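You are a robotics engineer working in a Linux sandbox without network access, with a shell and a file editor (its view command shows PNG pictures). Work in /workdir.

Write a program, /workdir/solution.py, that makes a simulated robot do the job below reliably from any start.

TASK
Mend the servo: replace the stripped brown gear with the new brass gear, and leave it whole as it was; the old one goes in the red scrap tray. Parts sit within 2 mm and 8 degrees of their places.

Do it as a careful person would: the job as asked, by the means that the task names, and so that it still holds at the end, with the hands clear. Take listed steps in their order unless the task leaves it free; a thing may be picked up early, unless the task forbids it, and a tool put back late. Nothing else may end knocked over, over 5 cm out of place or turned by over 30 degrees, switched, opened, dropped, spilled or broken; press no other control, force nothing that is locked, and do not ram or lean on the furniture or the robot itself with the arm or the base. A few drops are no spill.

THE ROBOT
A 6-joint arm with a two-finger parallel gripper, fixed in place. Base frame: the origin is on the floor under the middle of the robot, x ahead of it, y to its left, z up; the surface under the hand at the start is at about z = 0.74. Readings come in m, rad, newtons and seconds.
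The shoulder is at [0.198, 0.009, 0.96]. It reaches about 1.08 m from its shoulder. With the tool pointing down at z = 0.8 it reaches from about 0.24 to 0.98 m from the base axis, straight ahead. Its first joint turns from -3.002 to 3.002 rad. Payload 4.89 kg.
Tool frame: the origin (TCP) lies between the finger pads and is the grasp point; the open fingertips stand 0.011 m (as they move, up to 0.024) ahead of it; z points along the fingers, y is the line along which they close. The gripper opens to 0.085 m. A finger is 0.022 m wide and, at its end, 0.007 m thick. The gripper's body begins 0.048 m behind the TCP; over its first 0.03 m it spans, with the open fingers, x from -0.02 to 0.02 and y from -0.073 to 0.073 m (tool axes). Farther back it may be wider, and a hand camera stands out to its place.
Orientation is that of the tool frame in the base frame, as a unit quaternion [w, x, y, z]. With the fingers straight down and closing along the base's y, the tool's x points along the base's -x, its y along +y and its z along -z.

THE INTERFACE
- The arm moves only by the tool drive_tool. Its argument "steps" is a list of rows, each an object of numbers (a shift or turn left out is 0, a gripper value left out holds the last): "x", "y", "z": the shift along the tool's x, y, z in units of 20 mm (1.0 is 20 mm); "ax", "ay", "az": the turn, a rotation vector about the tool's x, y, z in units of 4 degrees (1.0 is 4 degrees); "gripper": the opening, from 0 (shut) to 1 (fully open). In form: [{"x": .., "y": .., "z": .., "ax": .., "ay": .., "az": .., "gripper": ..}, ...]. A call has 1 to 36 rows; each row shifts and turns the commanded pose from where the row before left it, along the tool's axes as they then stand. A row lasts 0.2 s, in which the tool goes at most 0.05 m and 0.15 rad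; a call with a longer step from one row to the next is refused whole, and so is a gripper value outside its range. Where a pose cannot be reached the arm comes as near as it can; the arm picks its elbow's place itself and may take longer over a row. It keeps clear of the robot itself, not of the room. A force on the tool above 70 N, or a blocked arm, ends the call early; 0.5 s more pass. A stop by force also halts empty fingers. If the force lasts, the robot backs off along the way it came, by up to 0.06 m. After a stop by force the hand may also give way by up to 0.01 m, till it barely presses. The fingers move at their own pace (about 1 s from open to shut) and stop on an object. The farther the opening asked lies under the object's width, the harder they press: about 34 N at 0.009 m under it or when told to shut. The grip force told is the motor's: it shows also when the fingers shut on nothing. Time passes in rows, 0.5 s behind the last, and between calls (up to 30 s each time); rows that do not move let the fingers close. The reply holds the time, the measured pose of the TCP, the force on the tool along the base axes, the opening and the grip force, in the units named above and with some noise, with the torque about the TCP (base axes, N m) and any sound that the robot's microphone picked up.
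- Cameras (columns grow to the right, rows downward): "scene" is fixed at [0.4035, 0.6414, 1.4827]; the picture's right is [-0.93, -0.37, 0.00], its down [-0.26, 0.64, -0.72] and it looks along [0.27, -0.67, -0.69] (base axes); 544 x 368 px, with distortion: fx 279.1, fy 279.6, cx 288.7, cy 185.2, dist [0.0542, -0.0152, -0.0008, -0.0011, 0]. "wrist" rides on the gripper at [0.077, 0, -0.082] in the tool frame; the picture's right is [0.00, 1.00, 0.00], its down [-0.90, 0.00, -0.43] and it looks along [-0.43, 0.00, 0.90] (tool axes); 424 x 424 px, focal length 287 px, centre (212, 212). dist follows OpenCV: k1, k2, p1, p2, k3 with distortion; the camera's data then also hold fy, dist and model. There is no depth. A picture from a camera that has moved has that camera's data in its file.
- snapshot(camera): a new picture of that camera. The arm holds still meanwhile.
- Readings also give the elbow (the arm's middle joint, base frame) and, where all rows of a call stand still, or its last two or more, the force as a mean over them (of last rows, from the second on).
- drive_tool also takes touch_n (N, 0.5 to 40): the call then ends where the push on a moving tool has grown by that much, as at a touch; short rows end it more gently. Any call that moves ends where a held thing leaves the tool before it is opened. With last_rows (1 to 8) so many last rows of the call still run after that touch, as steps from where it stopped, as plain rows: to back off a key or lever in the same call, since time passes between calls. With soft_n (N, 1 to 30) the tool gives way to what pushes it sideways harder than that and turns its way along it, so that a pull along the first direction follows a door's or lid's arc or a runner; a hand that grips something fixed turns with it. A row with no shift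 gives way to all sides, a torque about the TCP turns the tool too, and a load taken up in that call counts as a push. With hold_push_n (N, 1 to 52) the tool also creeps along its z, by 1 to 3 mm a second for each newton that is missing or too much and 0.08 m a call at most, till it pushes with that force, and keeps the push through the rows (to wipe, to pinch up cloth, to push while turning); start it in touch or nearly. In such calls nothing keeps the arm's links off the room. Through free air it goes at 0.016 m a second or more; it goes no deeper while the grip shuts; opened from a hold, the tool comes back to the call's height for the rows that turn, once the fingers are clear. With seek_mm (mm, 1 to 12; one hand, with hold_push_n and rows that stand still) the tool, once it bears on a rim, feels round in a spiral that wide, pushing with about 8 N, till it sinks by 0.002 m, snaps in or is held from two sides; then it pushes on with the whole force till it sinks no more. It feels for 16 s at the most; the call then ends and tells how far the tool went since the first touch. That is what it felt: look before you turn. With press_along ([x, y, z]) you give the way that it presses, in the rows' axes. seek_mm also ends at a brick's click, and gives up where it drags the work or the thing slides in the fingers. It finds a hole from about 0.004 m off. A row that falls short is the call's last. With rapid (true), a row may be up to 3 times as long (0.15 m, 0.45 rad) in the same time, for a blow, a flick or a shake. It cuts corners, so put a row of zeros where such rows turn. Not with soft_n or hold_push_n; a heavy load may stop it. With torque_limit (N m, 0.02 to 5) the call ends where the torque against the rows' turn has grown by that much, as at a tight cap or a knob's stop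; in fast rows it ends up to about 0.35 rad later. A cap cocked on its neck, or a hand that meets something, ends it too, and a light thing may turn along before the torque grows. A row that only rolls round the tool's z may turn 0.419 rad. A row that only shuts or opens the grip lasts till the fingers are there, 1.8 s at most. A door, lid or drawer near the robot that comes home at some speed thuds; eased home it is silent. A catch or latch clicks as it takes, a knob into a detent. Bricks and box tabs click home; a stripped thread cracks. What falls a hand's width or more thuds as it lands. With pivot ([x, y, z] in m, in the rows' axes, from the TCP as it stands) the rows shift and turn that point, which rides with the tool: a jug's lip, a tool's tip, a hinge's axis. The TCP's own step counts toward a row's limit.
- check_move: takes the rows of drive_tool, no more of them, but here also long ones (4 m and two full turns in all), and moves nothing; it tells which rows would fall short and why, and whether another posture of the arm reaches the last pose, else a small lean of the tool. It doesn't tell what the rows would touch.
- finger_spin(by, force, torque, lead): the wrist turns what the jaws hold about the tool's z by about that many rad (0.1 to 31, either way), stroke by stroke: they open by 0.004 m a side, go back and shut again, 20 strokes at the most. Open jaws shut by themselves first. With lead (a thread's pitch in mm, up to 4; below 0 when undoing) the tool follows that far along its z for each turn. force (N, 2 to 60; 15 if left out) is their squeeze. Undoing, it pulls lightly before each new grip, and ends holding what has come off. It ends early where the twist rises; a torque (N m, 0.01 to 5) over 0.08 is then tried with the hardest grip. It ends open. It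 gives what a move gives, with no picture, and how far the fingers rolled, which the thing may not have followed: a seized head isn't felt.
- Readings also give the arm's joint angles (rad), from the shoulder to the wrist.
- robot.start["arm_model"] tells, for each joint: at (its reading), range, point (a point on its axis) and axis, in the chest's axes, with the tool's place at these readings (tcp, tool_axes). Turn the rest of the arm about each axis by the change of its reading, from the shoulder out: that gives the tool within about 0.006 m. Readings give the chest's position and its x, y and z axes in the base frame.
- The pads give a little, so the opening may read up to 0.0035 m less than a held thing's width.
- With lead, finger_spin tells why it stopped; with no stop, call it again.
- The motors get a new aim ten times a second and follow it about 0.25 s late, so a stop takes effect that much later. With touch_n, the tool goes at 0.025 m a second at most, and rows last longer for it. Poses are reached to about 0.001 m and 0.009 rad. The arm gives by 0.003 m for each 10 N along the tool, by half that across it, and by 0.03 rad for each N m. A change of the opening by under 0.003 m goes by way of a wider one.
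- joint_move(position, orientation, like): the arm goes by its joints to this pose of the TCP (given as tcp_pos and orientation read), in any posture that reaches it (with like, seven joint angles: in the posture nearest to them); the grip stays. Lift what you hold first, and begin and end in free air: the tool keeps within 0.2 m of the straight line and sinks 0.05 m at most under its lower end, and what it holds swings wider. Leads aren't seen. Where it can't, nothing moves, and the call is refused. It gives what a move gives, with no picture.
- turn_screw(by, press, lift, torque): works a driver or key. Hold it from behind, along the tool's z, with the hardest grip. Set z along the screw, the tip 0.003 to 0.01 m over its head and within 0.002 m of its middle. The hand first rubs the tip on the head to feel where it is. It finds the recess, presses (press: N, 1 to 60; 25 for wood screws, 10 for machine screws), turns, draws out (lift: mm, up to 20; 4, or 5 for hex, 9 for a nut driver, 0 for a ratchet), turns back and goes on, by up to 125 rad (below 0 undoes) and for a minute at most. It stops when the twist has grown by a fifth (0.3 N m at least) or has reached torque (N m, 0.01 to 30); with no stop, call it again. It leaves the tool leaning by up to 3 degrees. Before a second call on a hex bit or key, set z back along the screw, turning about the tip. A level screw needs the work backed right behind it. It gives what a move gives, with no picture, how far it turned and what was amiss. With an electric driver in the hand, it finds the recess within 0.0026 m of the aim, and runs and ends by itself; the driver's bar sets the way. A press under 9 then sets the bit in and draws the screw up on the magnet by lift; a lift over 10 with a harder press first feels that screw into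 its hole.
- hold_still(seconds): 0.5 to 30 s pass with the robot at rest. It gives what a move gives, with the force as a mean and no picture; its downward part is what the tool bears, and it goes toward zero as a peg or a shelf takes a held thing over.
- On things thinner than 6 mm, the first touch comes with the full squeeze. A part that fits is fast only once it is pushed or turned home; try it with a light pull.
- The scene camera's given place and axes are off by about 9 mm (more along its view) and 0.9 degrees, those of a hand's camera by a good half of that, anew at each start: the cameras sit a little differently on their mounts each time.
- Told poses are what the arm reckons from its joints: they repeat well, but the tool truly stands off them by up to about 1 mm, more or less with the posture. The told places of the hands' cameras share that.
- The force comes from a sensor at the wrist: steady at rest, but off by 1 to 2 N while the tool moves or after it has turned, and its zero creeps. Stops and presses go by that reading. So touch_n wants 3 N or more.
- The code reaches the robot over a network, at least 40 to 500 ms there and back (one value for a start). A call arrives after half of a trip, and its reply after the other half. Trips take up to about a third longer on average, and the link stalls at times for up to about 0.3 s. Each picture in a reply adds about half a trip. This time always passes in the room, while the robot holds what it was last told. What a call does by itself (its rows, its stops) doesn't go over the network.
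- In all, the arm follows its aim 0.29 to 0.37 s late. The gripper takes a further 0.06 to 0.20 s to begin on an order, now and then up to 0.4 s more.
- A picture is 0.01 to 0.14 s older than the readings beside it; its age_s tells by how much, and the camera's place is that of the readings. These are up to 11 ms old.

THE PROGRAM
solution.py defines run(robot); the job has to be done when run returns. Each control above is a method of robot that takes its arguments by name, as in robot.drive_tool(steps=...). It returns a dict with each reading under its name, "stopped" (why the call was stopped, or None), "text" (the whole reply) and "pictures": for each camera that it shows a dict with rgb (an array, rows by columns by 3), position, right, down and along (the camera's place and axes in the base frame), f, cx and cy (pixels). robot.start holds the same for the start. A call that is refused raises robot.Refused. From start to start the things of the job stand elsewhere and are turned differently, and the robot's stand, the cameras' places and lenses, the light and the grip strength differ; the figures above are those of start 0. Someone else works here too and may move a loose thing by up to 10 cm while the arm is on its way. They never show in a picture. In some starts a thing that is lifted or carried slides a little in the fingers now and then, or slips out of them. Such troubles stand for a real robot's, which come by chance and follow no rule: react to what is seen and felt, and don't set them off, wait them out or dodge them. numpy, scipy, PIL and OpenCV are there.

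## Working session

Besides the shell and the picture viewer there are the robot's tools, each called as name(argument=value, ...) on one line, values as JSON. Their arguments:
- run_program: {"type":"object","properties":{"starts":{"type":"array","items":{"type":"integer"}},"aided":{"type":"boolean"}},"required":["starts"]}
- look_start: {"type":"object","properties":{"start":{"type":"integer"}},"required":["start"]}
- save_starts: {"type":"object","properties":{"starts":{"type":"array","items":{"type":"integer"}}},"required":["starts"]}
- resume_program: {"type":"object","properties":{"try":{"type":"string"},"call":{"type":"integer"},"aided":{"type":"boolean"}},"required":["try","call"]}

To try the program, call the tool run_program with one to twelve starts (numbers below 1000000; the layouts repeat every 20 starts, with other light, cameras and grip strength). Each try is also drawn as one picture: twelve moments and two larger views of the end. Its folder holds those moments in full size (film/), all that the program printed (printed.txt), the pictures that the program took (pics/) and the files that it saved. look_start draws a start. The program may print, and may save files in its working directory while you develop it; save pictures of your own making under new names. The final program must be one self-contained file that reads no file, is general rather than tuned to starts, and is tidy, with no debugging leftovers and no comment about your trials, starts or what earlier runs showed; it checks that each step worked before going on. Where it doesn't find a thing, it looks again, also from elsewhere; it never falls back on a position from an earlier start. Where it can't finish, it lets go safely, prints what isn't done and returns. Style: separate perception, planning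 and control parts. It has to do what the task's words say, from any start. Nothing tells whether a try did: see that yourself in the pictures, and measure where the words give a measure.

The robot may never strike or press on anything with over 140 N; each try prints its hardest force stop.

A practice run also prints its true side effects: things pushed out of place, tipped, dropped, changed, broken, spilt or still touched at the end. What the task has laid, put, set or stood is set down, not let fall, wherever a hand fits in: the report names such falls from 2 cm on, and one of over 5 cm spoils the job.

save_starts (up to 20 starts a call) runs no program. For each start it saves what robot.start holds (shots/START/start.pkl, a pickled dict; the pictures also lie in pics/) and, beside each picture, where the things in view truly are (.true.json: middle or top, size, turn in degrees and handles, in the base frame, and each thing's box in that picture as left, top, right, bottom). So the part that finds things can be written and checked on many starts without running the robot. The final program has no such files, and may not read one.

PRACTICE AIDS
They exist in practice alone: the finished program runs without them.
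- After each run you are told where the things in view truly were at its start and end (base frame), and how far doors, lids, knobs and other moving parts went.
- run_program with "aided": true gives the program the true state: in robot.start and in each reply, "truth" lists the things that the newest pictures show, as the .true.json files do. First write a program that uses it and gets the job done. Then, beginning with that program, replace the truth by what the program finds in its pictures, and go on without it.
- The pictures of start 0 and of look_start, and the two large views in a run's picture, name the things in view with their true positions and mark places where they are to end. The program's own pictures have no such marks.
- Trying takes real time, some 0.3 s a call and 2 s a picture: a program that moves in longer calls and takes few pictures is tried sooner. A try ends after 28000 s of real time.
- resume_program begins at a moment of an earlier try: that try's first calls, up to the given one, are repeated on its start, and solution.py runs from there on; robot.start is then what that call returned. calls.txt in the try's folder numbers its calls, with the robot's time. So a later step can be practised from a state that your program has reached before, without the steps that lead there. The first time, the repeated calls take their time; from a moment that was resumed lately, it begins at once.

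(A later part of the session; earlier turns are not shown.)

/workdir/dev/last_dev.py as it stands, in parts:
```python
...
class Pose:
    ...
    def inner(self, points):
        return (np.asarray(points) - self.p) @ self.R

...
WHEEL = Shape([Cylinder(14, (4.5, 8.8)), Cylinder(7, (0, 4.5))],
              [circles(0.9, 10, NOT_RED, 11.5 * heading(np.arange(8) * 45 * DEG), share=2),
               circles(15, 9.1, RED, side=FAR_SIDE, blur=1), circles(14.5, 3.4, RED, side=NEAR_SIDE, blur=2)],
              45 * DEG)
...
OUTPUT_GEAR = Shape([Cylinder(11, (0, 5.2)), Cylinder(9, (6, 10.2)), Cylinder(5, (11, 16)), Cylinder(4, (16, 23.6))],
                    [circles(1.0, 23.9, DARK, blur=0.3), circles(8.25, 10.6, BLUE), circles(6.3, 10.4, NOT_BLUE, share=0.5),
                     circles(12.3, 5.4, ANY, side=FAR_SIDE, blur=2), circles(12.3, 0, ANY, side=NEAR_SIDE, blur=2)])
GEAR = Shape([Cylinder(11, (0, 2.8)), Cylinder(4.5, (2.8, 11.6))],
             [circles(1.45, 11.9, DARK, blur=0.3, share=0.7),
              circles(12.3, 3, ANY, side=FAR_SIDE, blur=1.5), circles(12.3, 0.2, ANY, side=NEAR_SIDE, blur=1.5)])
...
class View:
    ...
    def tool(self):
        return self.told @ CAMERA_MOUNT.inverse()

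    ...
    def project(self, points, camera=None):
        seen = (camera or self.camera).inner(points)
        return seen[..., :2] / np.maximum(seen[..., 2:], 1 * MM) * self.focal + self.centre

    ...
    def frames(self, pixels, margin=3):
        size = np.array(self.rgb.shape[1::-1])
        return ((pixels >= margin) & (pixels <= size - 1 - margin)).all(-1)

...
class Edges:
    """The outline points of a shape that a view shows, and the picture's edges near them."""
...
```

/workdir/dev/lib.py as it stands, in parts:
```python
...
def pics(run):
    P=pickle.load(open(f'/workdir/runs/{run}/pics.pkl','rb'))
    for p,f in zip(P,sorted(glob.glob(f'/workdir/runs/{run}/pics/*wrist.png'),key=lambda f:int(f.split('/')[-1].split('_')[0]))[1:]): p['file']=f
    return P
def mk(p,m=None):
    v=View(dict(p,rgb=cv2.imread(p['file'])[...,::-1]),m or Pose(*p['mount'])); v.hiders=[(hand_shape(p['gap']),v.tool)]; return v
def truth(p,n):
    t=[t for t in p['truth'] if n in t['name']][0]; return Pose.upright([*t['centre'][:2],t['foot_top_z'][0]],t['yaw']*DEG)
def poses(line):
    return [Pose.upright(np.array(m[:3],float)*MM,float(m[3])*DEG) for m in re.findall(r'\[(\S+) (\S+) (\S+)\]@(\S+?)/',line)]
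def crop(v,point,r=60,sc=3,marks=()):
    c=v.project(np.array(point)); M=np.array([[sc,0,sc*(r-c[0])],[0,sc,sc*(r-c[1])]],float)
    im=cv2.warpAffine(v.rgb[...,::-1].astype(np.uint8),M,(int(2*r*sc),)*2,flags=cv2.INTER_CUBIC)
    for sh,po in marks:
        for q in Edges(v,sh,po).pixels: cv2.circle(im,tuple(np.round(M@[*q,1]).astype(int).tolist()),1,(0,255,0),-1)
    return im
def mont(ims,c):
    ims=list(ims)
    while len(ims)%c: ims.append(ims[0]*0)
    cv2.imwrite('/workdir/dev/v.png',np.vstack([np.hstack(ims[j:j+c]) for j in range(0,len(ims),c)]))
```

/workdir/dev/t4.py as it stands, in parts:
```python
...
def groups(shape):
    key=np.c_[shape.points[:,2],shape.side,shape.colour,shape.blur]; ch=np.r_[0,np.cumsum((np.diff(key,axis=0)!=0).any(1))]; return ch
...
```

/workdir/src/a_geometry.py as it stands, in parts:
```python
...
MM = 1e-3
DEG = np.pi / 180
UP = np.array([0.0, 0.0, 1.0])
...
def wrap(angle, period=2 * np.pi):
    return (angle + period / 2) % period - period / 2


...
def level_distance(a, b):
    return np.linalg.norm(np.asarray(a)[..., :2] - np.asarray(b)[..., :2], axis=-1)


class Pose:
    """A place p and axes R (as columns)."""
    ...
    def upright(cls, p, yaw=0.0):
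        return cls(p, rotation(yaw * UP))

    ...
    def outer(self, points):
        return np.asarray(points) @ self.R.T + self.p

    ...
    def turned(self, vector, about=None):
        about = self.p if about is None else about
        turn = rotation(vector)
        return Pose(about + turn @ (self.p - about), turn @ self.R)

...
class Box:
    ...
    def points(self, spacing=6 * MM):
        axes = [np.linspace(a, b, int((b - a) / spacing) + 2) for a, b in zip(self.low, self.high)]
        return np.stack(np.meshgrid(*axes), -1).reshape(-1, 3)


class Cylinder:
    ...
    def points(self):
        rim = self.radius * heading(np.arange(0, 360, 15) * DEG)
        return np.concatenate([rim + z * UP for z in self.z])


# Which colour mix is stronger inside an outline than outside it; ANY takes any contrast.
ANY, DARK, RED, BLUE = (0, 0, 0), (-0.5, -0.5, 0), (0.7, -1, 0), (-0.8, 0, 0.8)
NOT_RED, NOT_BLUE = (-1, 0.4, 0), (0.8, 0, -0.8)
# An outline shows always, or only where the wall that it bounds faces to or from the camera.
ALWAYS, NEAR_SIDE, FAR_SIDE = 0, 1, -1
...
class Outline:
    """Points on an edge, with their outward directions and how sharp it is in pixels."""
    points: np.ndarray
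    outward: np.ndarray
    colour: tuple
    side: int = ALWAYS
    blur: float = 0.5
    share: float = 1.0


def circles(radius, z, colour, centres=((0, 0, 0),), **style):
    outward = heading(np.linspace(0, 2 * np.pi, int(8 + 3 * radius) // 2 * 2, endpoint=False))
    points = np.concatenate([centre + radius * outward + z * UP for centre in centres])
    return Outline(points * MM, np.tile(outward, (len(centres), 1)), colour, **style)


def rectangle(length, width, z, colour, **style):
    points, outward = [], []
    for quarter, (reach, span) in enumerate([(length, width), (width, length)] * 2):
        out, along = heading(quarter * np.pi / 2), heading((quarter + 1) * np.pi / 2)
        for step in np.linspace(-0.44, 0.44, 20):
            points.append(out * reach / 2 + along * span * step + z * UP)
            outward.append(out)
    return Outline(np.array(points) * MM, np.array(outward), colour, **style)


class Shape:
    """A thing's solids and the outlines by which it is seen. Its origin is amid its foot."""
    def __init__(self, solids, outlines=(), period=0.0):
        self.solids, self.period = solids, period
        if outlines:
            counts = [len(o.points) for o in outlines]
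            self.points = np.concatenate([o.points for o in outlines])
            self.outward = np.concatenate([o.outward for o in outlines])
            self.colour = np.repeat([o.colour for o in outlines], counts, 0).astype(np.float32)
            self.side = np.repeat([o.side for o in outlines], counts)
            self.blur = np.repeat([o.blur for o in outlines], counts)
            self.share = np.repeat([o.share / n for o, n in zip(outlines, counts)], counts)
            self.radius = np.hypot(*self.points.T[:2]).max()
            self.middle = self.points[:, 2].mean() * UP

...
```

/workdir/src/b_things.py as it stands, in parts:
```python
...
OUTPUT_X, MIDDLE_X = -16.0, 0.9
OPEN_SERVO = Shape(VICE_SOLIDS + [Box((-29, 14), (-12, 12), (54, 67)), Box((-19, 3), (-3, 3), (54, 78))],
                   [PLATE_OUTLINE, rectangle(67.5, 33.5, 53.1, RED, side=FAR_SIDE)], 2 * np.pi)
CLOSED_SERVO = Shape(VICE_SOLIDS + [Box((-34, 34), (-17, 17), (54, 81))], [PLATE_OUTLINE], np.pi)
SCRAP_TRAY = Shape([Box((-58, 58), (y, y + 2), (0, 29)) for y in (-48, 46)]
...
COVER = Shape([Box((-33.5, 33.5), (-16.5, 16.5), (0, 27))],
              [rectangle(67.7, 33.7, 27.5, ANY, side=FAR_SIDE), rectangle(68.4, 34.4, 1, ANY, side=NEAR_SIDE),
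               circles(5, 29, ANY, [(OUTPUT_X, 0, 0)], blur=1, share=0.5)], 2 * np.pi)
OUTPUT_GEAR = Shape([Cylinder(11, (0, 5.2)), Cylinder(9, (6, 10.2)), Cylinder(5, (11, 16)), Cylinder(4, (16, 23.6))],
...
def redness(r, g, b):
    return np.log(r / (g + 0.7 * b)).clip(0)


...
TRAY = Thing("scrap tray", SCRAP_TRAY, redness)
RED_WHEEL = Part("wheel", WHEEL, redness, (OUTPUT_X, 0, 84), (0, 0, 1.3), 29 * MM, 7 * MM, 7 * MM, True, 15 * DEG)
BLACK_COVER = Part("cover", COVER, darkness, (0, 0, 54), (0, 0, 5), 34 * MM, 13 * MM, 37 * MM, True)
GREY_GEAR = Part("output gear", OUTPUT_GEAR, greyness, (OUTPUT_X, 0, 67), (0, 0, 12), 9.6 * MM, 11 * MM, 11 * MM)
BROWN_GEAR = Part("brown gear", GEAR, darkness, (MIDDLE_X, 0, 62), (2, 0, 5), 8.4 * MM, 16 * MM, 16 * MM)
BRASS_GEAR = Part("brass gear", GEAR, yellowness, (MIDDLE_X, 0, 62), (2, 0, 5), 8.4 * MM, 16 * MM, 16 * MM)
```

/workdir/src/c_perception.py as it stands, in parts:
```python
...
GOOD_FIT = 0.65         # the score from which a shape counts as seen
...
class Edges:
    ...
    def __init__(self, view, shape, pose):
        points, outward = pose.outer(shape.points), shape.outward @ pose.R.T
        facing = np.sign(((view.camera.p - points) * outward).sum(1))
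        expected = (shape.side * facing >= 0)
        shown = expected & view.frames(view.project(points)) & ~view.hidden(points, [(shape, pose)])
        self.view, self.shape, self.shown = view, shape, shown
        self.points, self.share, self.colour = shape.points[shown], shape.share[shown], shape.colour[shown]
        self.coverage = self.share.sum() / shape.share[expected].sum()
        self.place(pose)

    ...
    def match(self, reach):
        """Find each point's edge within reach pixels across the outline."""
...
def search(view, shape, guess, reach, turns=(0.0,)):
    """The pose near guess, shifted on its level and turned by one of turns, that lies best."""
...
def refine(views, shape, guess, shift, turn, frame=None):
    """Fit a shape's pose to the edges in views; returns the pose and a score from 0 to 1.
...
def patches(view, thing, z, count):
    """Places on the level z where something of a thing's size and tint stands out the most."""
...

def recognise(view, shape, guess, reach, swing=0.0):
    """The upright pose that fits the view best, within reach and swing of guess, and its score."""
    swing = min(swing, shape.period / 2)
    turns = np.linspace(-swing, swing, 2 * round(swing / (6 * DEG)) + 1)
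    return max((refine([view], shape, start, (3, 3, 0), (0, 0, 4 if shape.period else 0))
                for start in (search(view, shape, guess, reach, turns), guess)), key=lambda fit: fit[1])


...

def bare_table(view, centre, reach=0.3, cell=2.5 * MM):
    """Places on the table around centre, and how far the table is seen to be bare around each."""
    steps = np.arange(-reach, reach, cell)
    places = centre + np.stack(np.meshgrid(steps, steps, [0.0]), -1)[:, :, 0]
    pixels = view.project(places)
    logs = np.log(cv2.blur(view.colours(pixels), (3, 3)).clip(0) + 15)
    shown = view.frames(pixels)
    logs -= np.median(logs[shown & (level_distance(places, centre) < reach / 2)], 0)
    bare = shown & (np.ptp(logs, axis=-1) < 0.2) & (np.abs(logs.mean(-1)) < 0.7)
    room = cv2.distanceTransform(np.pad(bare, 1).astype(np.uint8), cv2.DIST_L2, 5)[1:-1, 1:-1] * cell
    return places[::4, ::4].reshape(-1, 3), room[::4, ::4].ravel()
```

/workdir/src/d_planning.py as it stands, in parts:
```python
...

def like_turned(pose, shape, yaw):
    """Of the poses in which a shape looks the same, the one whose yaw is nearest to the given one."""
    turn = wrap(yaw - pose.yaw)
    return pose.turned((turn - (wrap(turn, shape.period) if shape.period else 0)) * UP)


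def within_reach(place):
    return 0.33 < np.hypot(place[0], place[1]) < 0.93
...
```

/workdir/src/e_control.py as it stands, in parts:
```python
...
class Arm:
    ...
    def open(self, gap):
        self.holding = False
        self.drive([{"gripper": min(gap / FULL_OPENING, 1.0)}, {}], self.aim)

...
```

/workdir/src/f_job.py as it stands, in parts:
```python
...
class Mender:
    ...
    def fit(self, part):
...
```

View /workdir/dev/v.png

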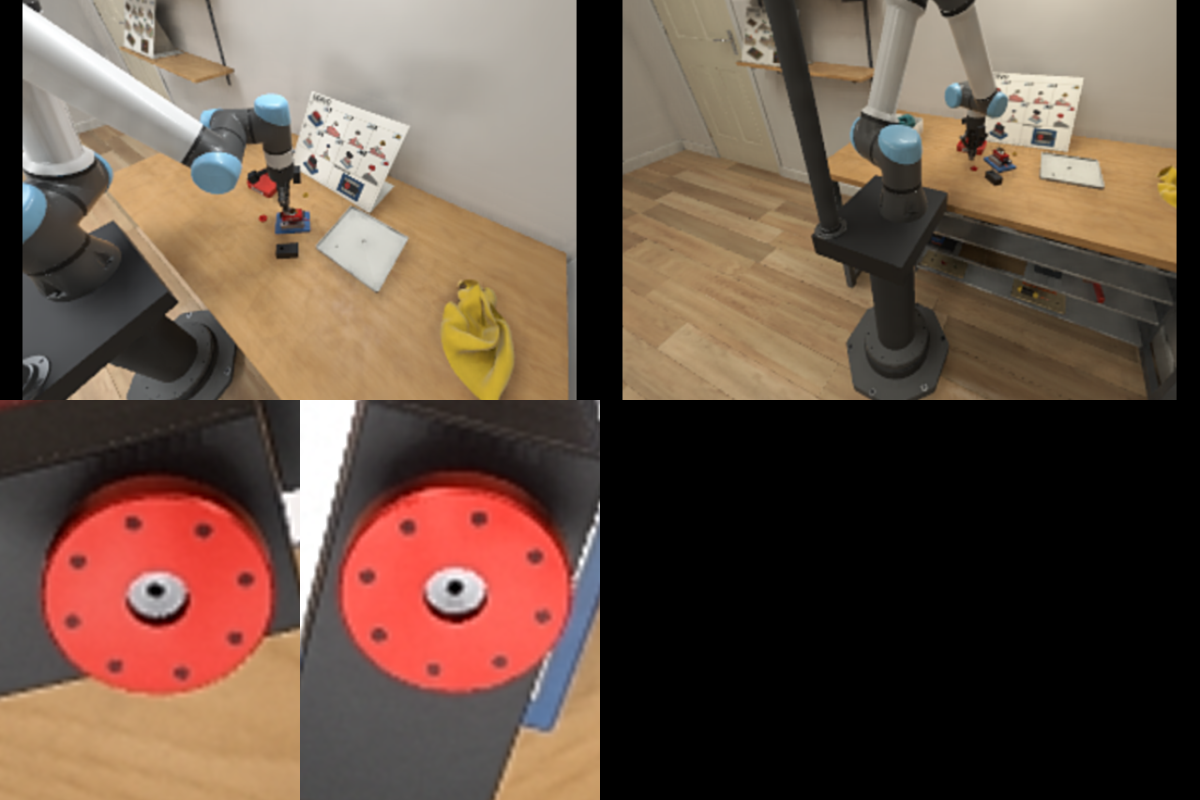

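```bash
cd /workdir && cp -r src /tmp/src_018 && python - <<'E'
import re
def sub(f,a,b):
    s=open(f).read(); assert s.count(a)==1,(f,a,s.count(a)); open(f,'w').write(s.replace(a,b))
g='src/a_geometry.py'
sub(g,'''    """Points on an edge, with their outward directions and how sharp it is in pixels."""
    points: np.ndarray
    outward: np.ndarray
    colour: tuple
    side: int = ALWAYS
    blur: float = 0.5
    share: float = 1.0
''','''    """Points on an edge of a thing, with their outward directions."""
    points: np.ndarray
    outward: np.ndarray
    radius: float
    colour: tuple
    side: int = ALWAYS
    blur: float = 0.5       # how sharply it shows, in pixels
    share: float = 1.0      # how much it counts among the thing's outlines
''')
sub(g,"(len(centres), 1)), colour, **style)","(len(centres), 1)), radius * MM, colour, **style)")
sub(g,"np.array(outward), colour, **style)","np.array(outward), width / 2 * MM, colour, **style)")
sub(g,"            self.side = np","            self.radii = np.repeat([o.radius for o in outlines], counts)\n            self.side = np")
b='src/b_things.py'
sub(b,'''              [rectangle(67.7, 33.7, 27.5, ANY, side=FAR_SIDE), rectangle(68.4, 34.4, 1, ANY, side=NEAR_SIDE),
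               circles(5, 29, ANY, [(OUTPUT_X, 0, 0)], blur=1, share=0.5)], 2 * np.pi)''','''              [rectangle(67.7, 33.7, 27.5, ANY, side=FAR_SIDE), rectangle(68.4, 34.4, 1, ANY, side=NEAR_SIDE)],
              np.pi)''')
sub(b,'''CLOSED_SERVO = Shape''','''MIDDLE_PIN = Shape([Box((MIDDLE_X - 2.5, MIDDLE_X + 2.5), (-2.5, 2.5), (72, 78))])
CLOSED_SERVO = Shape''')
c='src/c_perception.py'
sub(c,'''        facing = np.sign(((view.camera.p - points) * outward).sum(1))
        expected = (shape.side * facing >= 0)
''','''        rays = view.camera.p - points
        expected = shape.side * (rays * outward).sum(1) >= 0
        resolved = (shape.radii * view.focal[0] / np.linalg.norm(rays, axis=1) - 0.5).clip(0.1, 1)
        share = shape.share * resolved
''')
sub(c,'''shape.points[shown], shape.share[shown], shape.colour[shown]
        self.coverage = self.share.sum() / shape.share[expected].sum()''','''shape.points[shown], share[shown], shape.colour[shown]
        self.coverage = self.share.sum() / share[expected].sum()''')
s=open(c).read(); i=s.index('def recognise'); j=s.index('def bare_table')
s=s[:i]+'''def recognise(view, shape, guess, reach, swing=0.0, depth=0.0):
    """The upright pose that fits the view best, and its score.

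    It may be off guess by reach on its level, by swing in its turn and by depth in its height.
    """
    swing = min(swing, shape.period / 2)
    turns = np.linspace(-swing, swing, 2 * round(swing / (6 * DEG)) + 1)
    shift, turn = np.array([3, 3, 0]) + depth / MM, (0, 0, 4 if shape.period else 0)
    pose, score = max((refine([view], shape, start, shift, turn)
                       for start in (search(view, shape, guess, reach, turns), guess)), key=lambda fit: fit[1])
    return like_turned(pose, shape, guess.yaw), score


def triangulate(views, shape, first):
    """Find in the second view what the first shows at the pose first; returns its pose in both and its score."""
    second, _ = recognise(views[1], shape, first, 8 * MM, 24 * DEG)
    across = []
    for view, pose in zip(views, (first, second)):
        ray = pose.outer(shape.middle) - view.camera.p
        across.append(np.eye(3) - np.outer(ray, ray) / (ray @ ray))
    middle = np.linalg.solve(sum(across), sum(a @ view.camera.p for a, view in zip(across, views)))
    return refine(views, shape, Pose(middle - shape.middle, second.R), (2, 2, 2), (0, 0, 3 if shape.period else 0))


def sightings(view, thing, z, depth):
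    """Poses at which the view seems to show a thing standing about at the level z, the likeliest first."""
    fits = [recognise(view, thing.shape, Pose.upright(place), 0.8 * thing.shape.radius, np.pi, depth)
            for place in patches(view, thing, z, 4)]
    return [pose for pose, score in sorted(fits, key=lambda fit: -fit[1]) if score > GOOD_FIT]


'''+s[j:]
open(c,'w').write(s)
d='src/d_planning.py'
lt='''def like_turned(pose, shape, yaw):
    """Of the poses in which a shape looks the same, the one whose yaw is nearest to the given one."""
    turn = wrap(yaw - pose.yaw)
    return pose.turned((turn - (wrap(turn, shape.period) if shape.period else 0)) * UP)


'''
sub(d,lt,''); open(g,'a').write(lt)
E
cat > /tmp/a.py <<'E'
exec(open('/workdir/dev/lib.py').read())
# replay every confirmation pair and every measure pair of the logs with the new perception
from collections import defaultdict as dd
S=dd(list)
names={'CLOSED_SERVO':'vice','SCRAP_TRAY':'scrap','WHEEL':'wheel','COVER':'cover','OUTPUT_GEAR':'output'}
for r in sorted(glob.glob('runs/01[48]*')):
    r=r[5:]; P=pics(r); L=open(f'runs/{r}/log.txt').read().split('\n'); skip=-1
    for i,l in enumerate(L):
        m=re.match(r'\s*= recognise\(view(\d+), (\w+), ',l)
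        if m and P[int(m[1])]['tag']=='overlook' and '3.1416' not in l and int(m[1])>skip:
            n=int(m[1]); skip=n+1; sh=globals()[m[2]]; V=[mk(P[n]),mk(P[n+1])]; g=poses(l)[0]
            a,s0=recognise(V[0],sh,g,.8*sh.radius,np.pi,15*MM if sh is CLOSED_SERVO else 4*MM)
            b,s=triangulate(V,sh,a); t=truth(P[n],names.get(m[2],'brass'))
            print(r[4:],m[2],f'{s0:.2f} {s:.2f}',np.round((b.p-t.p)/MM,1),round(wrap(b.yaw-t.yaw,np.pi)/DEG,1) if sh.period else '')
E
python /tmp/a.py | sort -k2,2 -s
```

```text
start1 CLOSED_SERVO 0.97 0.96 [-2.   0.3  2.8] -0.4
start4 CLOSED_SERVO 0.95 0.90 [ 0.  -0.9 -3.7] -0.1
start5 CLOSED_SERVO 0.93 0.92 [-1.2 -3.6 -3.4] -0.5
start10 CLOSED_SERVO 0.95 0.89 [-2.7  0.9  3.8] -0.5
start11 CLOSED_SERVO 0.93 0.92 [-5.5  4.9  5.1] 0.4
start12 CLOSED_SERVO 0.97 0.95 [ 3.4  0.4 -2.7] -0.3
start13 CLOSED_SERVO 0.98 0.92 [-1.  -1.8  1.8] -0.2
start14 CLOSED_SERVO 0.91 0.90 [-0.7  2.9 -3.1] -0.4
start2 CLOSED_SERVO 0.90 0.89 [ 1.3 -2.   1.8] -0.1
start3 CLOSED_SERVO 0.91 0.90 [-1.2 -1.1  7.3] -0.1
start6 CLOSED_SERVO 0.90 0.90 [-0.8 -6.3 -4.9] 0.0
start7 CLOSED_SERVO 0.98 0.97 [ 4.9 -3.9  1.7] -0.5
start8 CLOSED_SERVO 0.92 0.88 [  0.2   5.4 -10. ] -0.5
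start9 CLOSED_SERVO 0.92 0.90 [-3.2 -1.5  5.7] -0.4
start3 COVER 0.84 0.87 [-0.4  0.3  0.2] -0.0
start1 GEAR 0.98 0.98 [0.4 0.2 1.6] 
start4 GEAR 0.93 0.93 [ 0.   0.2 -1.3] 
start5 GEAR 0.98 0.95 [-0.1  0.1  1.1] 
start10 GEAR 0.97 0.91 [-0.2 -0.5  0.8] 
start11 GEAR 0.98 0.96 [-0.3  0.6 -0.1] 
start12 GEAR 0.98 0.98 [0.6 0.1 0.1] 
start13 GEAR 0.99 0.98 [ 0.1 -0.4  1.6] 
start14 GEAR 0.97 0.95 [ 0.3  0.7 -0.2] 
start3 GEAR 0.97 0.97 [-0.9  0.4 -0.3] 
start6 GEAR 0.97 0.96 [ 0.3 -0.2 -0.7] 
start7 GEAR 0.98 0.95 [-0.   0.6  0.9] 
start8 GEAR 0.96 0.94 [ 0.3 -1.   0.8] 
start9 GEAR 0.96 0.96 [-1.   1.4 -0.3] 
start1 SCRAP_TRAY 0.94 0.93 [ 0.2  0.1 -1.7] -0.1
start4 SCRAP_TRAY 0.96 0.95 [-0.2  0.4 -0.7] -0.4
start5 SCRAP_TRAY 0.99 0.96 [-1.1  0.1  0.1] -0.4
start10 SCRAP_TRAY 0.95 0.94 [ 0.   0.3 -0.4] 0.4
start11 SCRAP_TRAY 0.98 0.97 [ 0.2  0.8 -1. ] 0.3
start12 SCRAP_TRAY 0.99 0.95 [ 0.7 -0.  -2.7] 0.2
start13 SCRAP_TRAY 0.99 0.96 [ 0.7 -0.4 -1.5] 0.2
start14 SCRAP_TRAY 0.98 0.97 [ 0.1  0.9 -1. ] -0.2
start2 SCRAP_TRAY 0.93 0.91 [-0.3  0.9 -1.8] 0.5
start3 SCRAP_TRAY 0.97 0.96 [-0.4  0.3 -1.9] 0.5
start6 SCRAP_TRAY 0.96 0.95 [-0.3  0.1 -1.1] 0.3
start7 SCRAP_TRAY 0.98 0.96 [ 0.  -0.3 -0.6] 0.0
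start8 SCRAP_TRAY 0.98 0.96 [-0.7 -1.3  0.7] -0.3
start9 SCRAP_TRAY 0.97 0.92 [-1.3  0.9 -1.3] -0.3
start9 WHEEL 0.50 0.51 [-1.   1.9  3.8] 89.9
```

```bash
cd /workdir && grep -n -A50 "> fit(wheel" runs/018_start9/log.txt | grep -E "recog|refine|pic" | cut -c1-170 | head -24; cat > /tmp/b.py <<'E'
exec(open('/workdir/dev/lib.py').read())
P=pics('018_start9'); ims=[]
for n,p in enumerate(P):
    if n<44: continue
    v=mk(p); t=truth(p,'wheel')
    if not v.frames(v.project(t.p),20): continue
    po,s=recognise(v,WHEEL,t,3*MM); e=Edges(v,WHEEL,po); e.match(2)
    print(n,p['tag'],round(s,2),[(round(float(e.strength[k].mean()),2),round(float(np.abs(e.offsets[k]).mean()),2)) for k in (WHEEL.blur[e.shown]==b for b in (.5,1,2))])
    ims.append(crop(v,t.p+.005*UP,30,5,[(WHEEL,po)]))
mont(ims[:8],4)
E
python /tmp/b.py
```

```text
570-  > pick(wheel)
576-        pic 49
577-        = recognise(view49, WHEEL, [557.32 -273.47 739.70]@-85.4/0.0, 0.0250, 0.4189) -> ([556.44 -273.61 739.70]@-84.9/0.0, 0.6512)
579-        pic 50
580-        = recognise(view50, WHEEL, [556.44 -273.61 739.70]@-84.9/0.0, 0.0060) -> ([556.81 -273.15 739.70]@-85.0/0.0, 0.9705)
581-        = refine (view49, view50) WHEEL [556.90 -273.74 738.59]@-85.0/0.0 -> ([556.94 -273.74 738.67]@-85.0/0.0, 0.6288)
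587-          pic 51
588-            = recognise(view51, WHEEL, [677.44 -148.80 739.70]@0.0/0.0, 0.0120, 3.1416) -> ([661.86 -151.78 739.70]@-10.3/0.0, 0.2608)
589-            = recognise(view51, WHEEL, [740.27 -138.02 739.70]@0.0/0.0, 0.0120, 3.1416) -> ([756.35 -133.57 739.70]@-4.6/0.0, 0.3511)
590-            = recognise(view51, WHEEL, [922.02 -63.37 739.70]@0.0/0.0, 0.0120, 3.1416) -> ([916.45 -64.50 739.70]@-5.1/0.0, 0.3986)
591-            = recognise(view51, WHEEL, [668.38 -97.57 739.70]@0.0/0.0, 0.0120, 3.1416) -> ([673.24 -97.12 739.70]@0.1/0.0, 0.1856)
594-          pic 52
595-            = recognise(view52, WHEEL, [557.04 -268.90 739.70]@0.0/0.0, 0.0120, 3.1416) -> ([556.71 -273.46 739.70]@4.9/0.0, 0.6241)
596-            = recognise(view52, WHEEL, [744.15 -849.57 739.70]@0.0/0.0, 0.0120, 3.1416) -> ([743.67 -850.34 739.70]@-15.4/0.0, 0.2788)
599-          pic 53
600-            = recognise(view53, WHEEL, [555.16 -273.93 739.70]@0.0/0.0, 0.0120, 3.1416) -> ([556.14 -272.42 739.70]@4.7/0.0, 0.6026)
601-            = recognise(view53, WHEEL, [860.35 -309.26 739.70]@0.0/0.0, 0.0120, 3.1416) -> ([857.02 -308.90 739.70]@-4.5/0.0, 0.3853)
602-            = recognise(view53, WHEEL, [906.67 -93.51 739.70]@0.0/0.0, 0.0120, 3.1416) -> ([899.58 -92.75 739.70]@5.1/0.0, 0.4401)
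603-            = recognise(view53, WHEEL, [691.76 -127.22 739.70]@0.0/0.0, 0.0120, 3.1416) -> ([703.68 -145.74 739.70]@-11.2/0.0, 0.1412)
606-          pic 54
607-            = recognise(view54, WHEEL, [685.26 -147.51 739.70]@0.0/0.0, 0.0120, 3.1416) -> ([666.73 -149.88 739.70]@-11.7/0.0, 0.4014)
608-            = recognise(view54, WHEEL, [669.49 -50.79 739.70]@0.0/0.0, 0.0120, 3.1416) -> ([651.79 -57.55 739.70]@-9.6/0.0, 0.3881)
609-            = recognise(view54, WHEEL, [677.51 -103.84 739.70]@0.0/0.0, 0.0120, 3.1416) -> ([673.82 -104.98 739.70]@1.2/0.0, 0.2850)
610-            = recognise(view54, WHEEL, [558.82 -274.27 739.70]@0.0/0.0, 0.0120, 3.1416) -> ([556.21 -273.51 739.70]@-0.1/0.0, 0.3368)
44 measure 0.95 [(0.96, 0.18), (1.0, 0.19), (1.0, 0.57)]
45 measure 0.87 [(1.0, 0.5), (1.0, 0.36), (1.0, 0.78)]
46 look_past_part 0.97 [(1.0, 0.19), (1.0, 0.28), (1.0, 0.43)]
48 measure 0.93 [(1.0, 0.37), (1.0, 0.37), (1.0, 0.47)]
49 measure 0.64 [(0.72, 0.13), (0.54, 1.31), (0.9, 0.74)]
50 measure 0.96 [(1.0, 0.19), (1.0, 0.3), (1.0, 0.58)]
51 overlook 0.46 [(0.25, 1.12), (0.56, 1.36), (0.97, 0.69)]
52 overlook 0.9 [(0.5, 0.45), (1.0, 0.11), (1.0, 0.23)]
53 overlook 0.86 [(0.54, 0.65), (1.0, 0.21), (1.0, 0.59)]
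54 overlook 0.8 [(0.34, 1.99), (1.0, 0.26), (1.0, 0.59)]
55 overlook 0.9 [(0.63, 0.35), (1.0, 0.21), (1.0, 0.17)]
56 overlook 0.5 [(0.27, 1.1), (0.63, 0.74), (0.92, 1.38)]
57 overlook 0.81 [(0.32, 1.36), (1.0, 0.18), (1.0, 0.4)]
58 overlook 0.88 [(0.55, 0.56), (1.0, 0.23), (1.0, 0.24)]
```

View /workdir/dev/v.png

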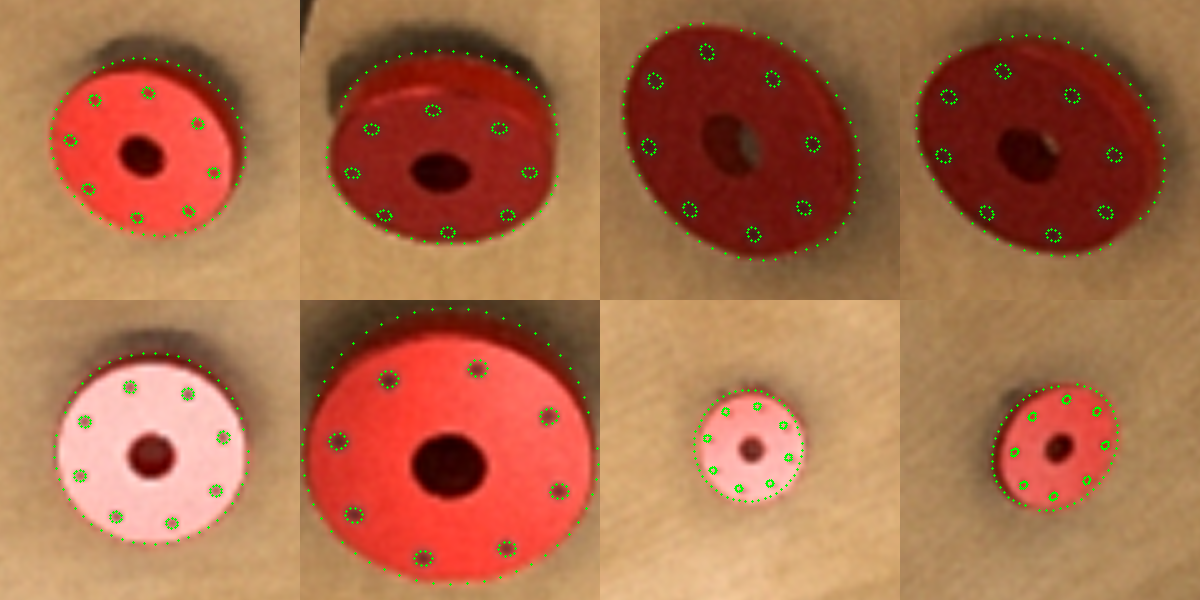

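```bash
cd /workdir && cat > dev/scores.py <<'E'
exec(open('/workdir/dev/lib.py').read())
# score of every free-standing thing in every recorded picture that frames it
from collections import defaultdict as dd
S=dd(list); low=[]
N={RED_WHEEL:'wheel',BLACK_COVER:'cover',GREY_GEAR:'output',BROWN_GEAR:'brown',BRASS_GEAR:'brass',TRAY:'red scrap'}
want=[t for t in N if any(a in N[t] for a in sys.argv[2].split(','))]
for r in sorted(glob.glob(f'runs/{sys.argv[1]}*')):
    r=r[5:]
    for n,p in enumerate(pics(r)):
        if not p['mount'][0].any(): continue
        T={}
        for t in N:
            try: T[t]=truth(p,N[t])
            except IndexError: pass
        v=None
        for t in want:
            if t not in T or T[t].p[2]>0.746: continue
            v=v or mk(p); v.hiders=v.hiders[:1]+[(OPEN_SERVO,truth(p,'vice'))]+[(o.shape,T[o]) for o in T if o is not t]
            if not v.frames(v.project(T[t].p),15) or Edges(v,t.shape,T[t]).coverage<.7: continue
            if p['tag']!='overlook' and level_distance(v.tool.p,T[t].p)>.03: continue
            po,s=recognise(v,t.shape,T[t],3*MM)
            S[t.name,p['tag']].append([s,*((po.p-T[t].p)@v.tool.R)[:2]/MM]); low.append((s,r,n,crop(v,po.outer(t.shape.middle),30,4,[(t.shape,po)])))
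for k,v in sorted(S.items()): v=np.array(v); print(k,len(v),np.percentile(v[:,0],[0,2,10,50]),v[:,1:].mean(0),v[:,1:].std(0))
low.sort(key=lambda x:x[0]); print([(round(s,2),r[4:],n) for s,r,n,_ in low[:10]]); mont([l[3] for l in low[:10]],5)
E
python dev/scores.py "01[48]" wheel,scrap
python - <<'E'
def sub(f,a,b):
    s=open(f).read(); assert s.count(a)==1,(f,a,s.count(a)); open(f,'w').write(s.replace(a,b))
sub('/workdir/src/a_geometry.py','''ANY, DARK, RED, BLUE = (0, 0, 0), (-0.5, -0.5, 0), (0.7, -1, 0), (-0.8, 0, 0.8)
NOT_RED, NOT_BLUE = (-1, 0.4, 0), (0.8, 0, -0.8)''','''ANY, DARK, RED, BLUE, NOT_BLUE = (0, 0, 0), (-0.8, -0.2, 0), (0.8, -1.6, 0.8), (-0.8, 0, 0.8), (0.8, 0, -0.8)''')
sub('/workdir/src/b_things.py','NOT_RED','DARK')
sub('/workdir/src/b_things.py','np.log(r / (g + 0.7 * b)).clip(0)','(r - 2 * g + np.minimum(r, b)).clip(0) / (r + g + b)')
E
python dev/scores.py "01[48]" wheel,scrap,cover,output,br
```

```text
('scrap tray', 'look_past_part') 13 [0.86 0.86 0.88 0.94] [0.2  0.14] [0.44 0.29]
('scrap tray', 'measure') 20 [0.53 0.56 0.66 0.88] [0.03 0.03] [0.81 0.49]
('scrap tray', 'overlook') 94 [0.77 0.81 0.82 0.89] [ 0.34 -0.02] [0.76 0.57]
('wheel', 'measure') 30 [0.64 0.7  0.81 0.97] [0.37 0.  ] [0.41 0.42]
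('wheel', 'overlook') 37 [0.46 0.47 0.53 0.8 ] [0.36 0.23] [0.67 0.58]
[(0.46, 'start9', 51), (0.48, 'start9', 18), (0.49, 'start9', 20), (0.5, 'start9', 56), (0.53, 'start3', 25), (0.55, 'start3', 38), (0.58, 'start3', 20), (0.6, 'start3', 18), (0.62, 'start11', 25), (0.64, 'start9', 49)]
('brass gear', 'measure') 26 [0.84 0.84 0.86 0.92] [0.   0.07] [0.47 0.49]
('brass gear', 'overlook') 97 [0.81 0.83 0.89 0.97] [0.15 0.23] [0.8  0.63]
('brown gear', 'measure') 26 [0.94 0.94 0.95 0.96] [ 0.17 -0.1 ] [0.56 0.45]
('brown gear', 'overlook') 8 [0.94 0.94 0.95 0.99] [1.11 0.13] [0.38 0.62]
('cover', 'measure') 33 [0.76 0.79 0.88 0.94] [0.16 0.05] [0.55 0.43]
('cover', 'overlook') 16 [0.8  0.8  0.82 0.97] [-0.04  0.31] [0.48 0.39]
('output gear', 'measure') 30 [0.66 0.67 0.73 0.9 ] [ 0.22 -0.08] [0.54 0.44]
('scrap tray', 'look_past_part') 13 [0.82 0.83 0.84 0.91] [0.14 0.15] [0.43 0.28]
('scrap tray', 'measure') 20 [0.57 0.6  0.66 0.87] [0.15 0.03] [0.78 0.5 ]
('scrap tray', 'overlook') 94 [0.8  0.8  0.82 0.9 ] [0.03 0.14] [0.7  0.47]
('wheel', 'measure') 30 [0.94 0.94 0.94 0.98] [0.37 0.  ] [0.41 0.42]
('wheel', 'overlook') 37 [0.81 0.82 0.84 0.88] [0.48 0.29] [0.55 0.45]
[(0.57, 'start3', 25), (0.64, 'start11', 25), (0.66, 'start12', 31), (0.66, 'start9', 25), (0.67, 'start4', 25), (0.68, 'start8', 34), (0.7, 'start1', 25), (0.7, 'start13', 25), (0.73, 'start9', 36), (0.73, 'start9', 31)]
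```

View /workdir/dev/v.png

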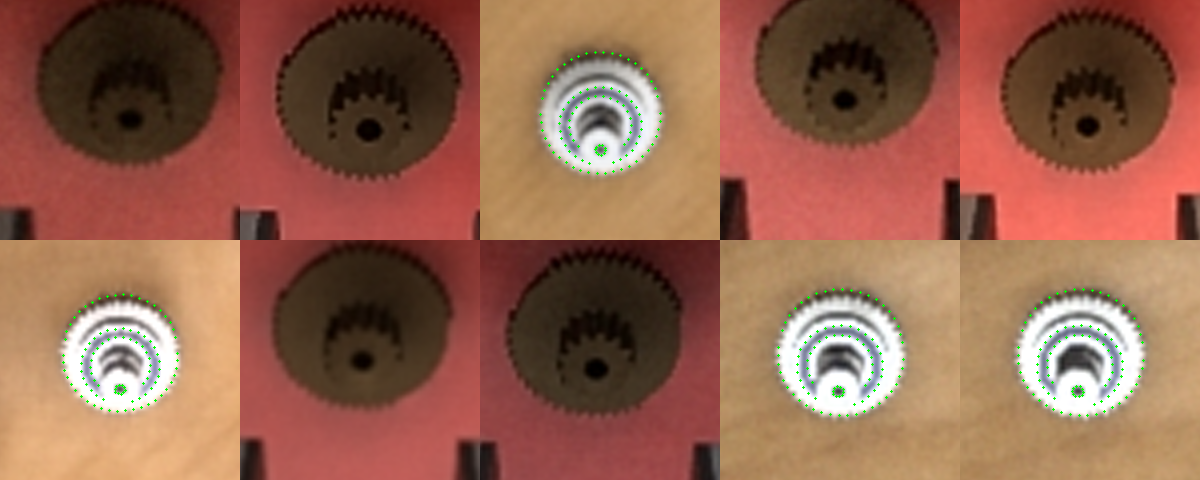

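```bash
cd /workdir && cat > dev/ed.py <<'E'
def sub(f,a,b):
    import glob
    f=glob.glob(f'/workdir/src/{f}_*.py')[0]
    s=open(f).read(); assert s.count(a)==1,(f,a,s.count(a)); open(f,'w').write(s.replace(a,b))
def between(f,a,b,new):
    import glob
    f=glob.glob(f'/workdir/src/{f}_*.py')[0]
    s=open(f).read(); i=s.index(a); j=s.index(b,i+1) if b else len(s); open(f,'w').write(s[:i]+new+s[j:])
E
python - <<'E'
exec(open('/workdir/dev/ed.py').read())
sub('a','''ANY, DARK, RED, BLUE, NOT_BLUE = (0, 0, 0), (-0.8, -0.2, 0), (0.8, -1.6, 0.8), (-0.8, 0, 0.8), (0.8, 0, -0.8)''',
'''ANY, DARK, RED, BLUE = (0, 0, 0), (-0.8, -0.2, 0), (0.8, -1.6, 0.8), (-0.8, 0, 0.8)
NAVY, NOT_NAVY = (-1.2, 0, 0.7), (1.2, 0, -0.7)''')
sub('b','circles(8.25, 10.6, BLUE), circles(6.3, 10.4, NOT_BLUE, share=0.5)','circles(8.25, 10.6, NAVY), circles(6.3, 10.4, NOT_NAVY, share=0.5)')
E
python dev/scores.py "01[48]" output
cat > /tmp/a.py <<'E'
exec(open('/workdir/dev/lib.py').read())
from collections import defaultdict as dd
S=dd(list)
PT={p.name:p for p in (RED_WHEEL,BLACK_COVER,GREY_GEAR,BROWN_GEAR,BRASS_GEAR)}
for r in sorted(glob.glob('runs/01[48]*')):
    r=r[5:]; P=pics(r); L=open(f'runs/{r}/log.txt').read().split('\n'); sits=False
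    for i,l in enumerate(L):
        if m:=re.match(r'\s*> measure\((.*?),',l): part=PT[m[1]]; sits='sits_right' in L[i-1]; first=None
        if 'OPEN_SERVO' in l: servo=poses(l)[1]
        if '0.0250, 0.4189' in l: first=poses(l)[0]
        if m:=re.match(r'\s*= refine \(view(\d+), view(\d+)\)',l):
            V=[mk(P[int(k)]) for k in m.groups()]
            if sits and part is BRASS_GEAR:
                for v in V: v.hiders.append((MIDDLE_PIN,servo))
            a,_=recognise(V[0],part.shape,first,25*MM,24*DEG); b,s=triangulate(V,part.shape,a)
            if sits: S['sits '+part.name].append([*(servo.inner(b.p)/MM-part.seat),wrap(b.yaw-servo.yaw)/DEG,s])
            elif s>.3: S['loose '+part.name].append([((b.p[2]-servo.p[2])/MM+2)%4-2,s])
for k,v in sorted(S.items()):
    v=np.array(v); print(f'{k:20s} n{len(v)} mean',v.mean(0),'sd',v.std(0),'min',v.min(0),'max',v.max(0))
E
python /tmp/a.py
```

```text
('output gear', 'measure') 30 [0.88 0.88 0.9  0.93] [ 0.25 -0.08] [0.55 0.44]
[(0.88, 'start5', 31), (0.88, 'start14', 31), (0.89, 'start6', 31), (0.9, 'start4', 31), (0.9, 'start3', 32), (0.9, 'start8', 34), (0.91, 'start9', 36), (0.91, 'start12', 31), (0.91, 'start9', 31), (0.91, 'start9', 33)]
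loose brass gear     n13 mean [-0.07  0.88] sd [0.54 0.04] min [-0.86  0.82] max [1.06 0.93]
loose brown gear     n13 mean [-0.35  0.94] sd [0.48 0.02] min [-0.96  0.9 ] max [1.01 0.97]
loose cover          n16 mean [-0.36  0.9 ] sd [0.28 0.07] min [-0.82  0.73] max [0.11 0.97]
loose output gear    n15 mean [-0.25  0.9 ] sd [0.56 0.02] min [-1.2   0.86] max [0.72 0.94]
loose wheel          n15 mean [-0.45  0.96] sd [0.4  0.02] min [-1.1   0.91] max [0.2  0.98]
sits brass gear      n13 mean [-0.46  0.2   2.56  0.    0.8 ] sd [0.38 0.18 0.33 0.   0.05] min [-0.91 -0.09  1.98  0.    0.69] max [0.21 0.55 3.15 0.   0.87]
sits cover           n13 mean [-0.14 -0.01 -0.   -0.08  0.86] sd [0.26 0.21 0.29 0.22 0.06] min [-0.66 -0.27 -0.45 -0.34  0.76] max [0.17 0.49 0.63 0.46 0.93]
sits output gear     n13 mean [-0.04 -0.02  0.48  0.    0.89] sd [0.23 0.13 0.24 0.   0.02] min [-0.4  -0.23  0.09  0.    0.85] max [0.42 0.3  0.91 0.   0.92]
sits wheel           n12 mean [-0.08 -0.08 -0.13 -0.1   0.96] sd [0.22 0.19 0.24 0.21 0.01] min [-0.47 -0.37 -0.68 -0.44  0.95] max [0.31 0.34 0.18 0.33 0.97]
```

```bash
cd /workdir && cat > /tmp/a.py <<'E'
exec(open('/workdir/dev/lib.py').read())
from collections import defaultdict as dd
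D=[]
for r in sorted(glob.glob('runs/01[48]*')):
    r=r[5:]; P=pics(r); L=open(f'runs/{r}/log.txt').read().split('\n'); sits=False
    for i,l in enumerate(L):
        if m:=re.match(r'\s*> measure\((.*?),',l): part=m[1]; sits='sits_right' in L[i-1]; first=None
        if 'OPEN_SERVO' in l: servo=poses(l)[1]
        if '0.0250, 0.4189' in l: first=poses(l)[0]
        if (m:=re.match(r'\s*= refine \(view(\d+), view(\d+)\)',l)) and part=='brass gear':
            V=[mk(P[int(k)]) for k in m.groups()]
            if sits:
                for v in V: v.hiders.append((MIDDLE_PIN,servo))
            D.append((sits,V,first,servo,poses(l)[1]))
Y=(0,.8,-.8)
for name,sh in dict(a=[circles(12,3,Y,blur=1.5,side=FAR_SIDE),circles(12,1.5,Y,blur=1.5,side=NEAR_SIDE)],b=[circles(11.8,2.5,Y,blur=1.5)],c=[circles(11.8,3,(-.3,1,-.7),blur=1.5)],d=[circles(11.8,3,Y,blur=1.5),circles(3.8,12,Y,blur=1.5,side=NEAR_SIDE,share=.5)]).items():
    sh=Shape(GEAR.solids,[circles(1.45,11.9,DARK,blur=.3,share=.7)]+sh); S=dd(list)
    for sits,V,first,servo,old in D:
        a,_=recognise(V[0],sh,first,25*MM,24*DEG); b,s=triangulate(V,sh,a)
        if sits: S['sits'].append([*(servo.inner(b.p)/MM-BRASS_GEAR.seat),s])
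        else: S['loose'].append([*((b.p-old.p)@V[1].tool.R)[:2]/MM,((b.p[2]-servo.p[2])/MM+2)%4-2,s])
    for k,v in sorted(S.items()):
        v=np.array(v); print(f'{name} {k:6s} n{len(v)} mean',v.mean(0),'sd',v.std(0),'min',v.min(0),'max',v.max(0))
E
python /tmp/a.py
```

```text
a loose  n13 mean [ 0.02 -0.03 -0.05  0.59] sd [0.1  0.04 0.49 0.19] min [-0.2  -0.08 -0.85  0.34] max [0.26 0.1  1.12 0.9 ]
a sits   n13 mean [ 0.3  -0.11  0.99  0.66] sd [0.43 0.19 0.78 0.2 ] min [-0.49 -0.39 -0.52  0.25] max [1.03 0.27 2.19 0.86]
b loose  n13 mean [ 0.11 -0.03  0.03  0.56] sd [0.1  0.05 0.48 0.17] min [-0.14 -0.1  -0.71  0.34] max [0.34 0.12 1.21 0.83]
b sits   n13 mean [-0.03 -0.28  1.64  0.54] sd [0.34 0.22 0.6  0.19] min [-0.72 -0.69  0.56  0.16] max [0.44 0.08 2.36 0.73]
c loose  n13 mean [ 0.1  -0.03 -0.01  0.57] sd [0.08 0.05 0.5  0.16] min [-0.   -0.1  -0.74  0.34] max [0.33 0.1  1.17 0.84]
c sits   n13 mean [ 0.64 -0.26  0.53  0.58] sd [1.39 0.24 2.   0.11] min [-0.64 -0.61 -5.8   0.33] max [5.01 0.18 1.9  0.72]
d loose  n13 mean [ 0.16 -0.03  0.02  0.5 ] sd [0.1  0.05 0.51 0.16] min [ 0.03 -0.11 -0.7   0.3 ] max [0.36 0.08 1.16 0.76]
d sits   n13 mean [-0.63 -1.44  1.66  0.47] sd [1.83 3.77 1.98 0.16] min [ -6.85 -14.49   0.34   0.15] max [0.47 0.03 8.35 0.62]
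```

```bash
cd /workdir && python - <<'E'
s=open('/tmp/a.py').read()
i=s.index('for name,sh in'); j=s.index("    for sits,V")
s=s[:i]+'''D=[d for d in D if d[0]]
for name,sh in dict(a=[circles(12,3,ANY,blur=1.5)],b=[circles(11.6,3,ANY,blur=2)],c=[circles(12.2,3,ANY,blur=2)]).items():
    sh=Shape(GEAR.solids,sh); S=dd(list)
'''+s[j:]
open('/tmp/a.py','w').write(s.replace("v.hiders.append((MIDDLE_PIN,servo))","pass"))
E
python /tmp/a.py
```

```text
a sits   n13 mean [-6.98 -0.05  0.02  0.73] sd [8.28 0.18 2.69 0.05] min [-17.73  -0.27  -3.68   0.67] max [0.15 0.28 2.65 0.83]
b sits   n13 mean [-9.62 -4.29 -2.24  0.64] sd [13.46  5.85 11.83  0.06] min [-23.17 -17.88 -24.37   0.53] max [17.45  0.13 11.54  0.74]
c sits   n13 mean [-8.11 -0.03 -0.53  0.81] sd [8.38 0.23 2.61 0.05] min [-17.5   -0.47  -3.73   0.76] max [0.21 0.34 2.32 0.89]
```

```bash
cd /workdir && sed -i 's/first,25\*MM,24\*DEG/first,4*MM,24*DEG/; s/c=\[circles(12.2,3,ANY,blur=2)\]/c=[circles(12.3,3,ANY,blur=2)],d=[circles(12.3,3,ANY,blur=2,side=FAR_SIDE),circles(12.3,2,ANY,blur=2,side=NEAR_SIDE)]/' /tmp/a.py && cat >> /tmp/a.py <<'E'
mont([crop(v,servo.outer([.001,0,.066]),(25,40)[k],(6,3.75)[k],[(sh,servo@Pose(np.array(BRASS_GEAR.seat)*MM))]) for _,V,f,servo,o in D[:4] for k,v in enumerate(V)],4)
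E
python /tmp/a.py
```

```text
a sits   n13 mean [-0.4  -0.02  2.07  0.72] sd [0.38 0.17 0.56 0.06] min [-0.99 -0.27  1.23  0.65] max [0.15 0.25 3.05 0.83]
b sits   n13 mean [-0.52 -0.44  2.51  0.65] sd [0.94 0.83 1.96 0.06] min [-3.02 -2.87  0.41  0.54] max [0.36 0.28 7.47 0.73]
c sits   n13 mean [-0.34  0.09  1.82  0.81] sd [0.4  0.17 0.46 0.05] min [-0.89 -0.21  0.92  0.74] max [0.23 0.33 2.63 0.89]
d sits   n13 mean [-0.36  0.13  2.13  0.84] sd [0.4  0.18 0.38 0.05] min [-0.98 -0.16  1.46  0.77] max [0.28 0.43 2.81 0.9 ]
```

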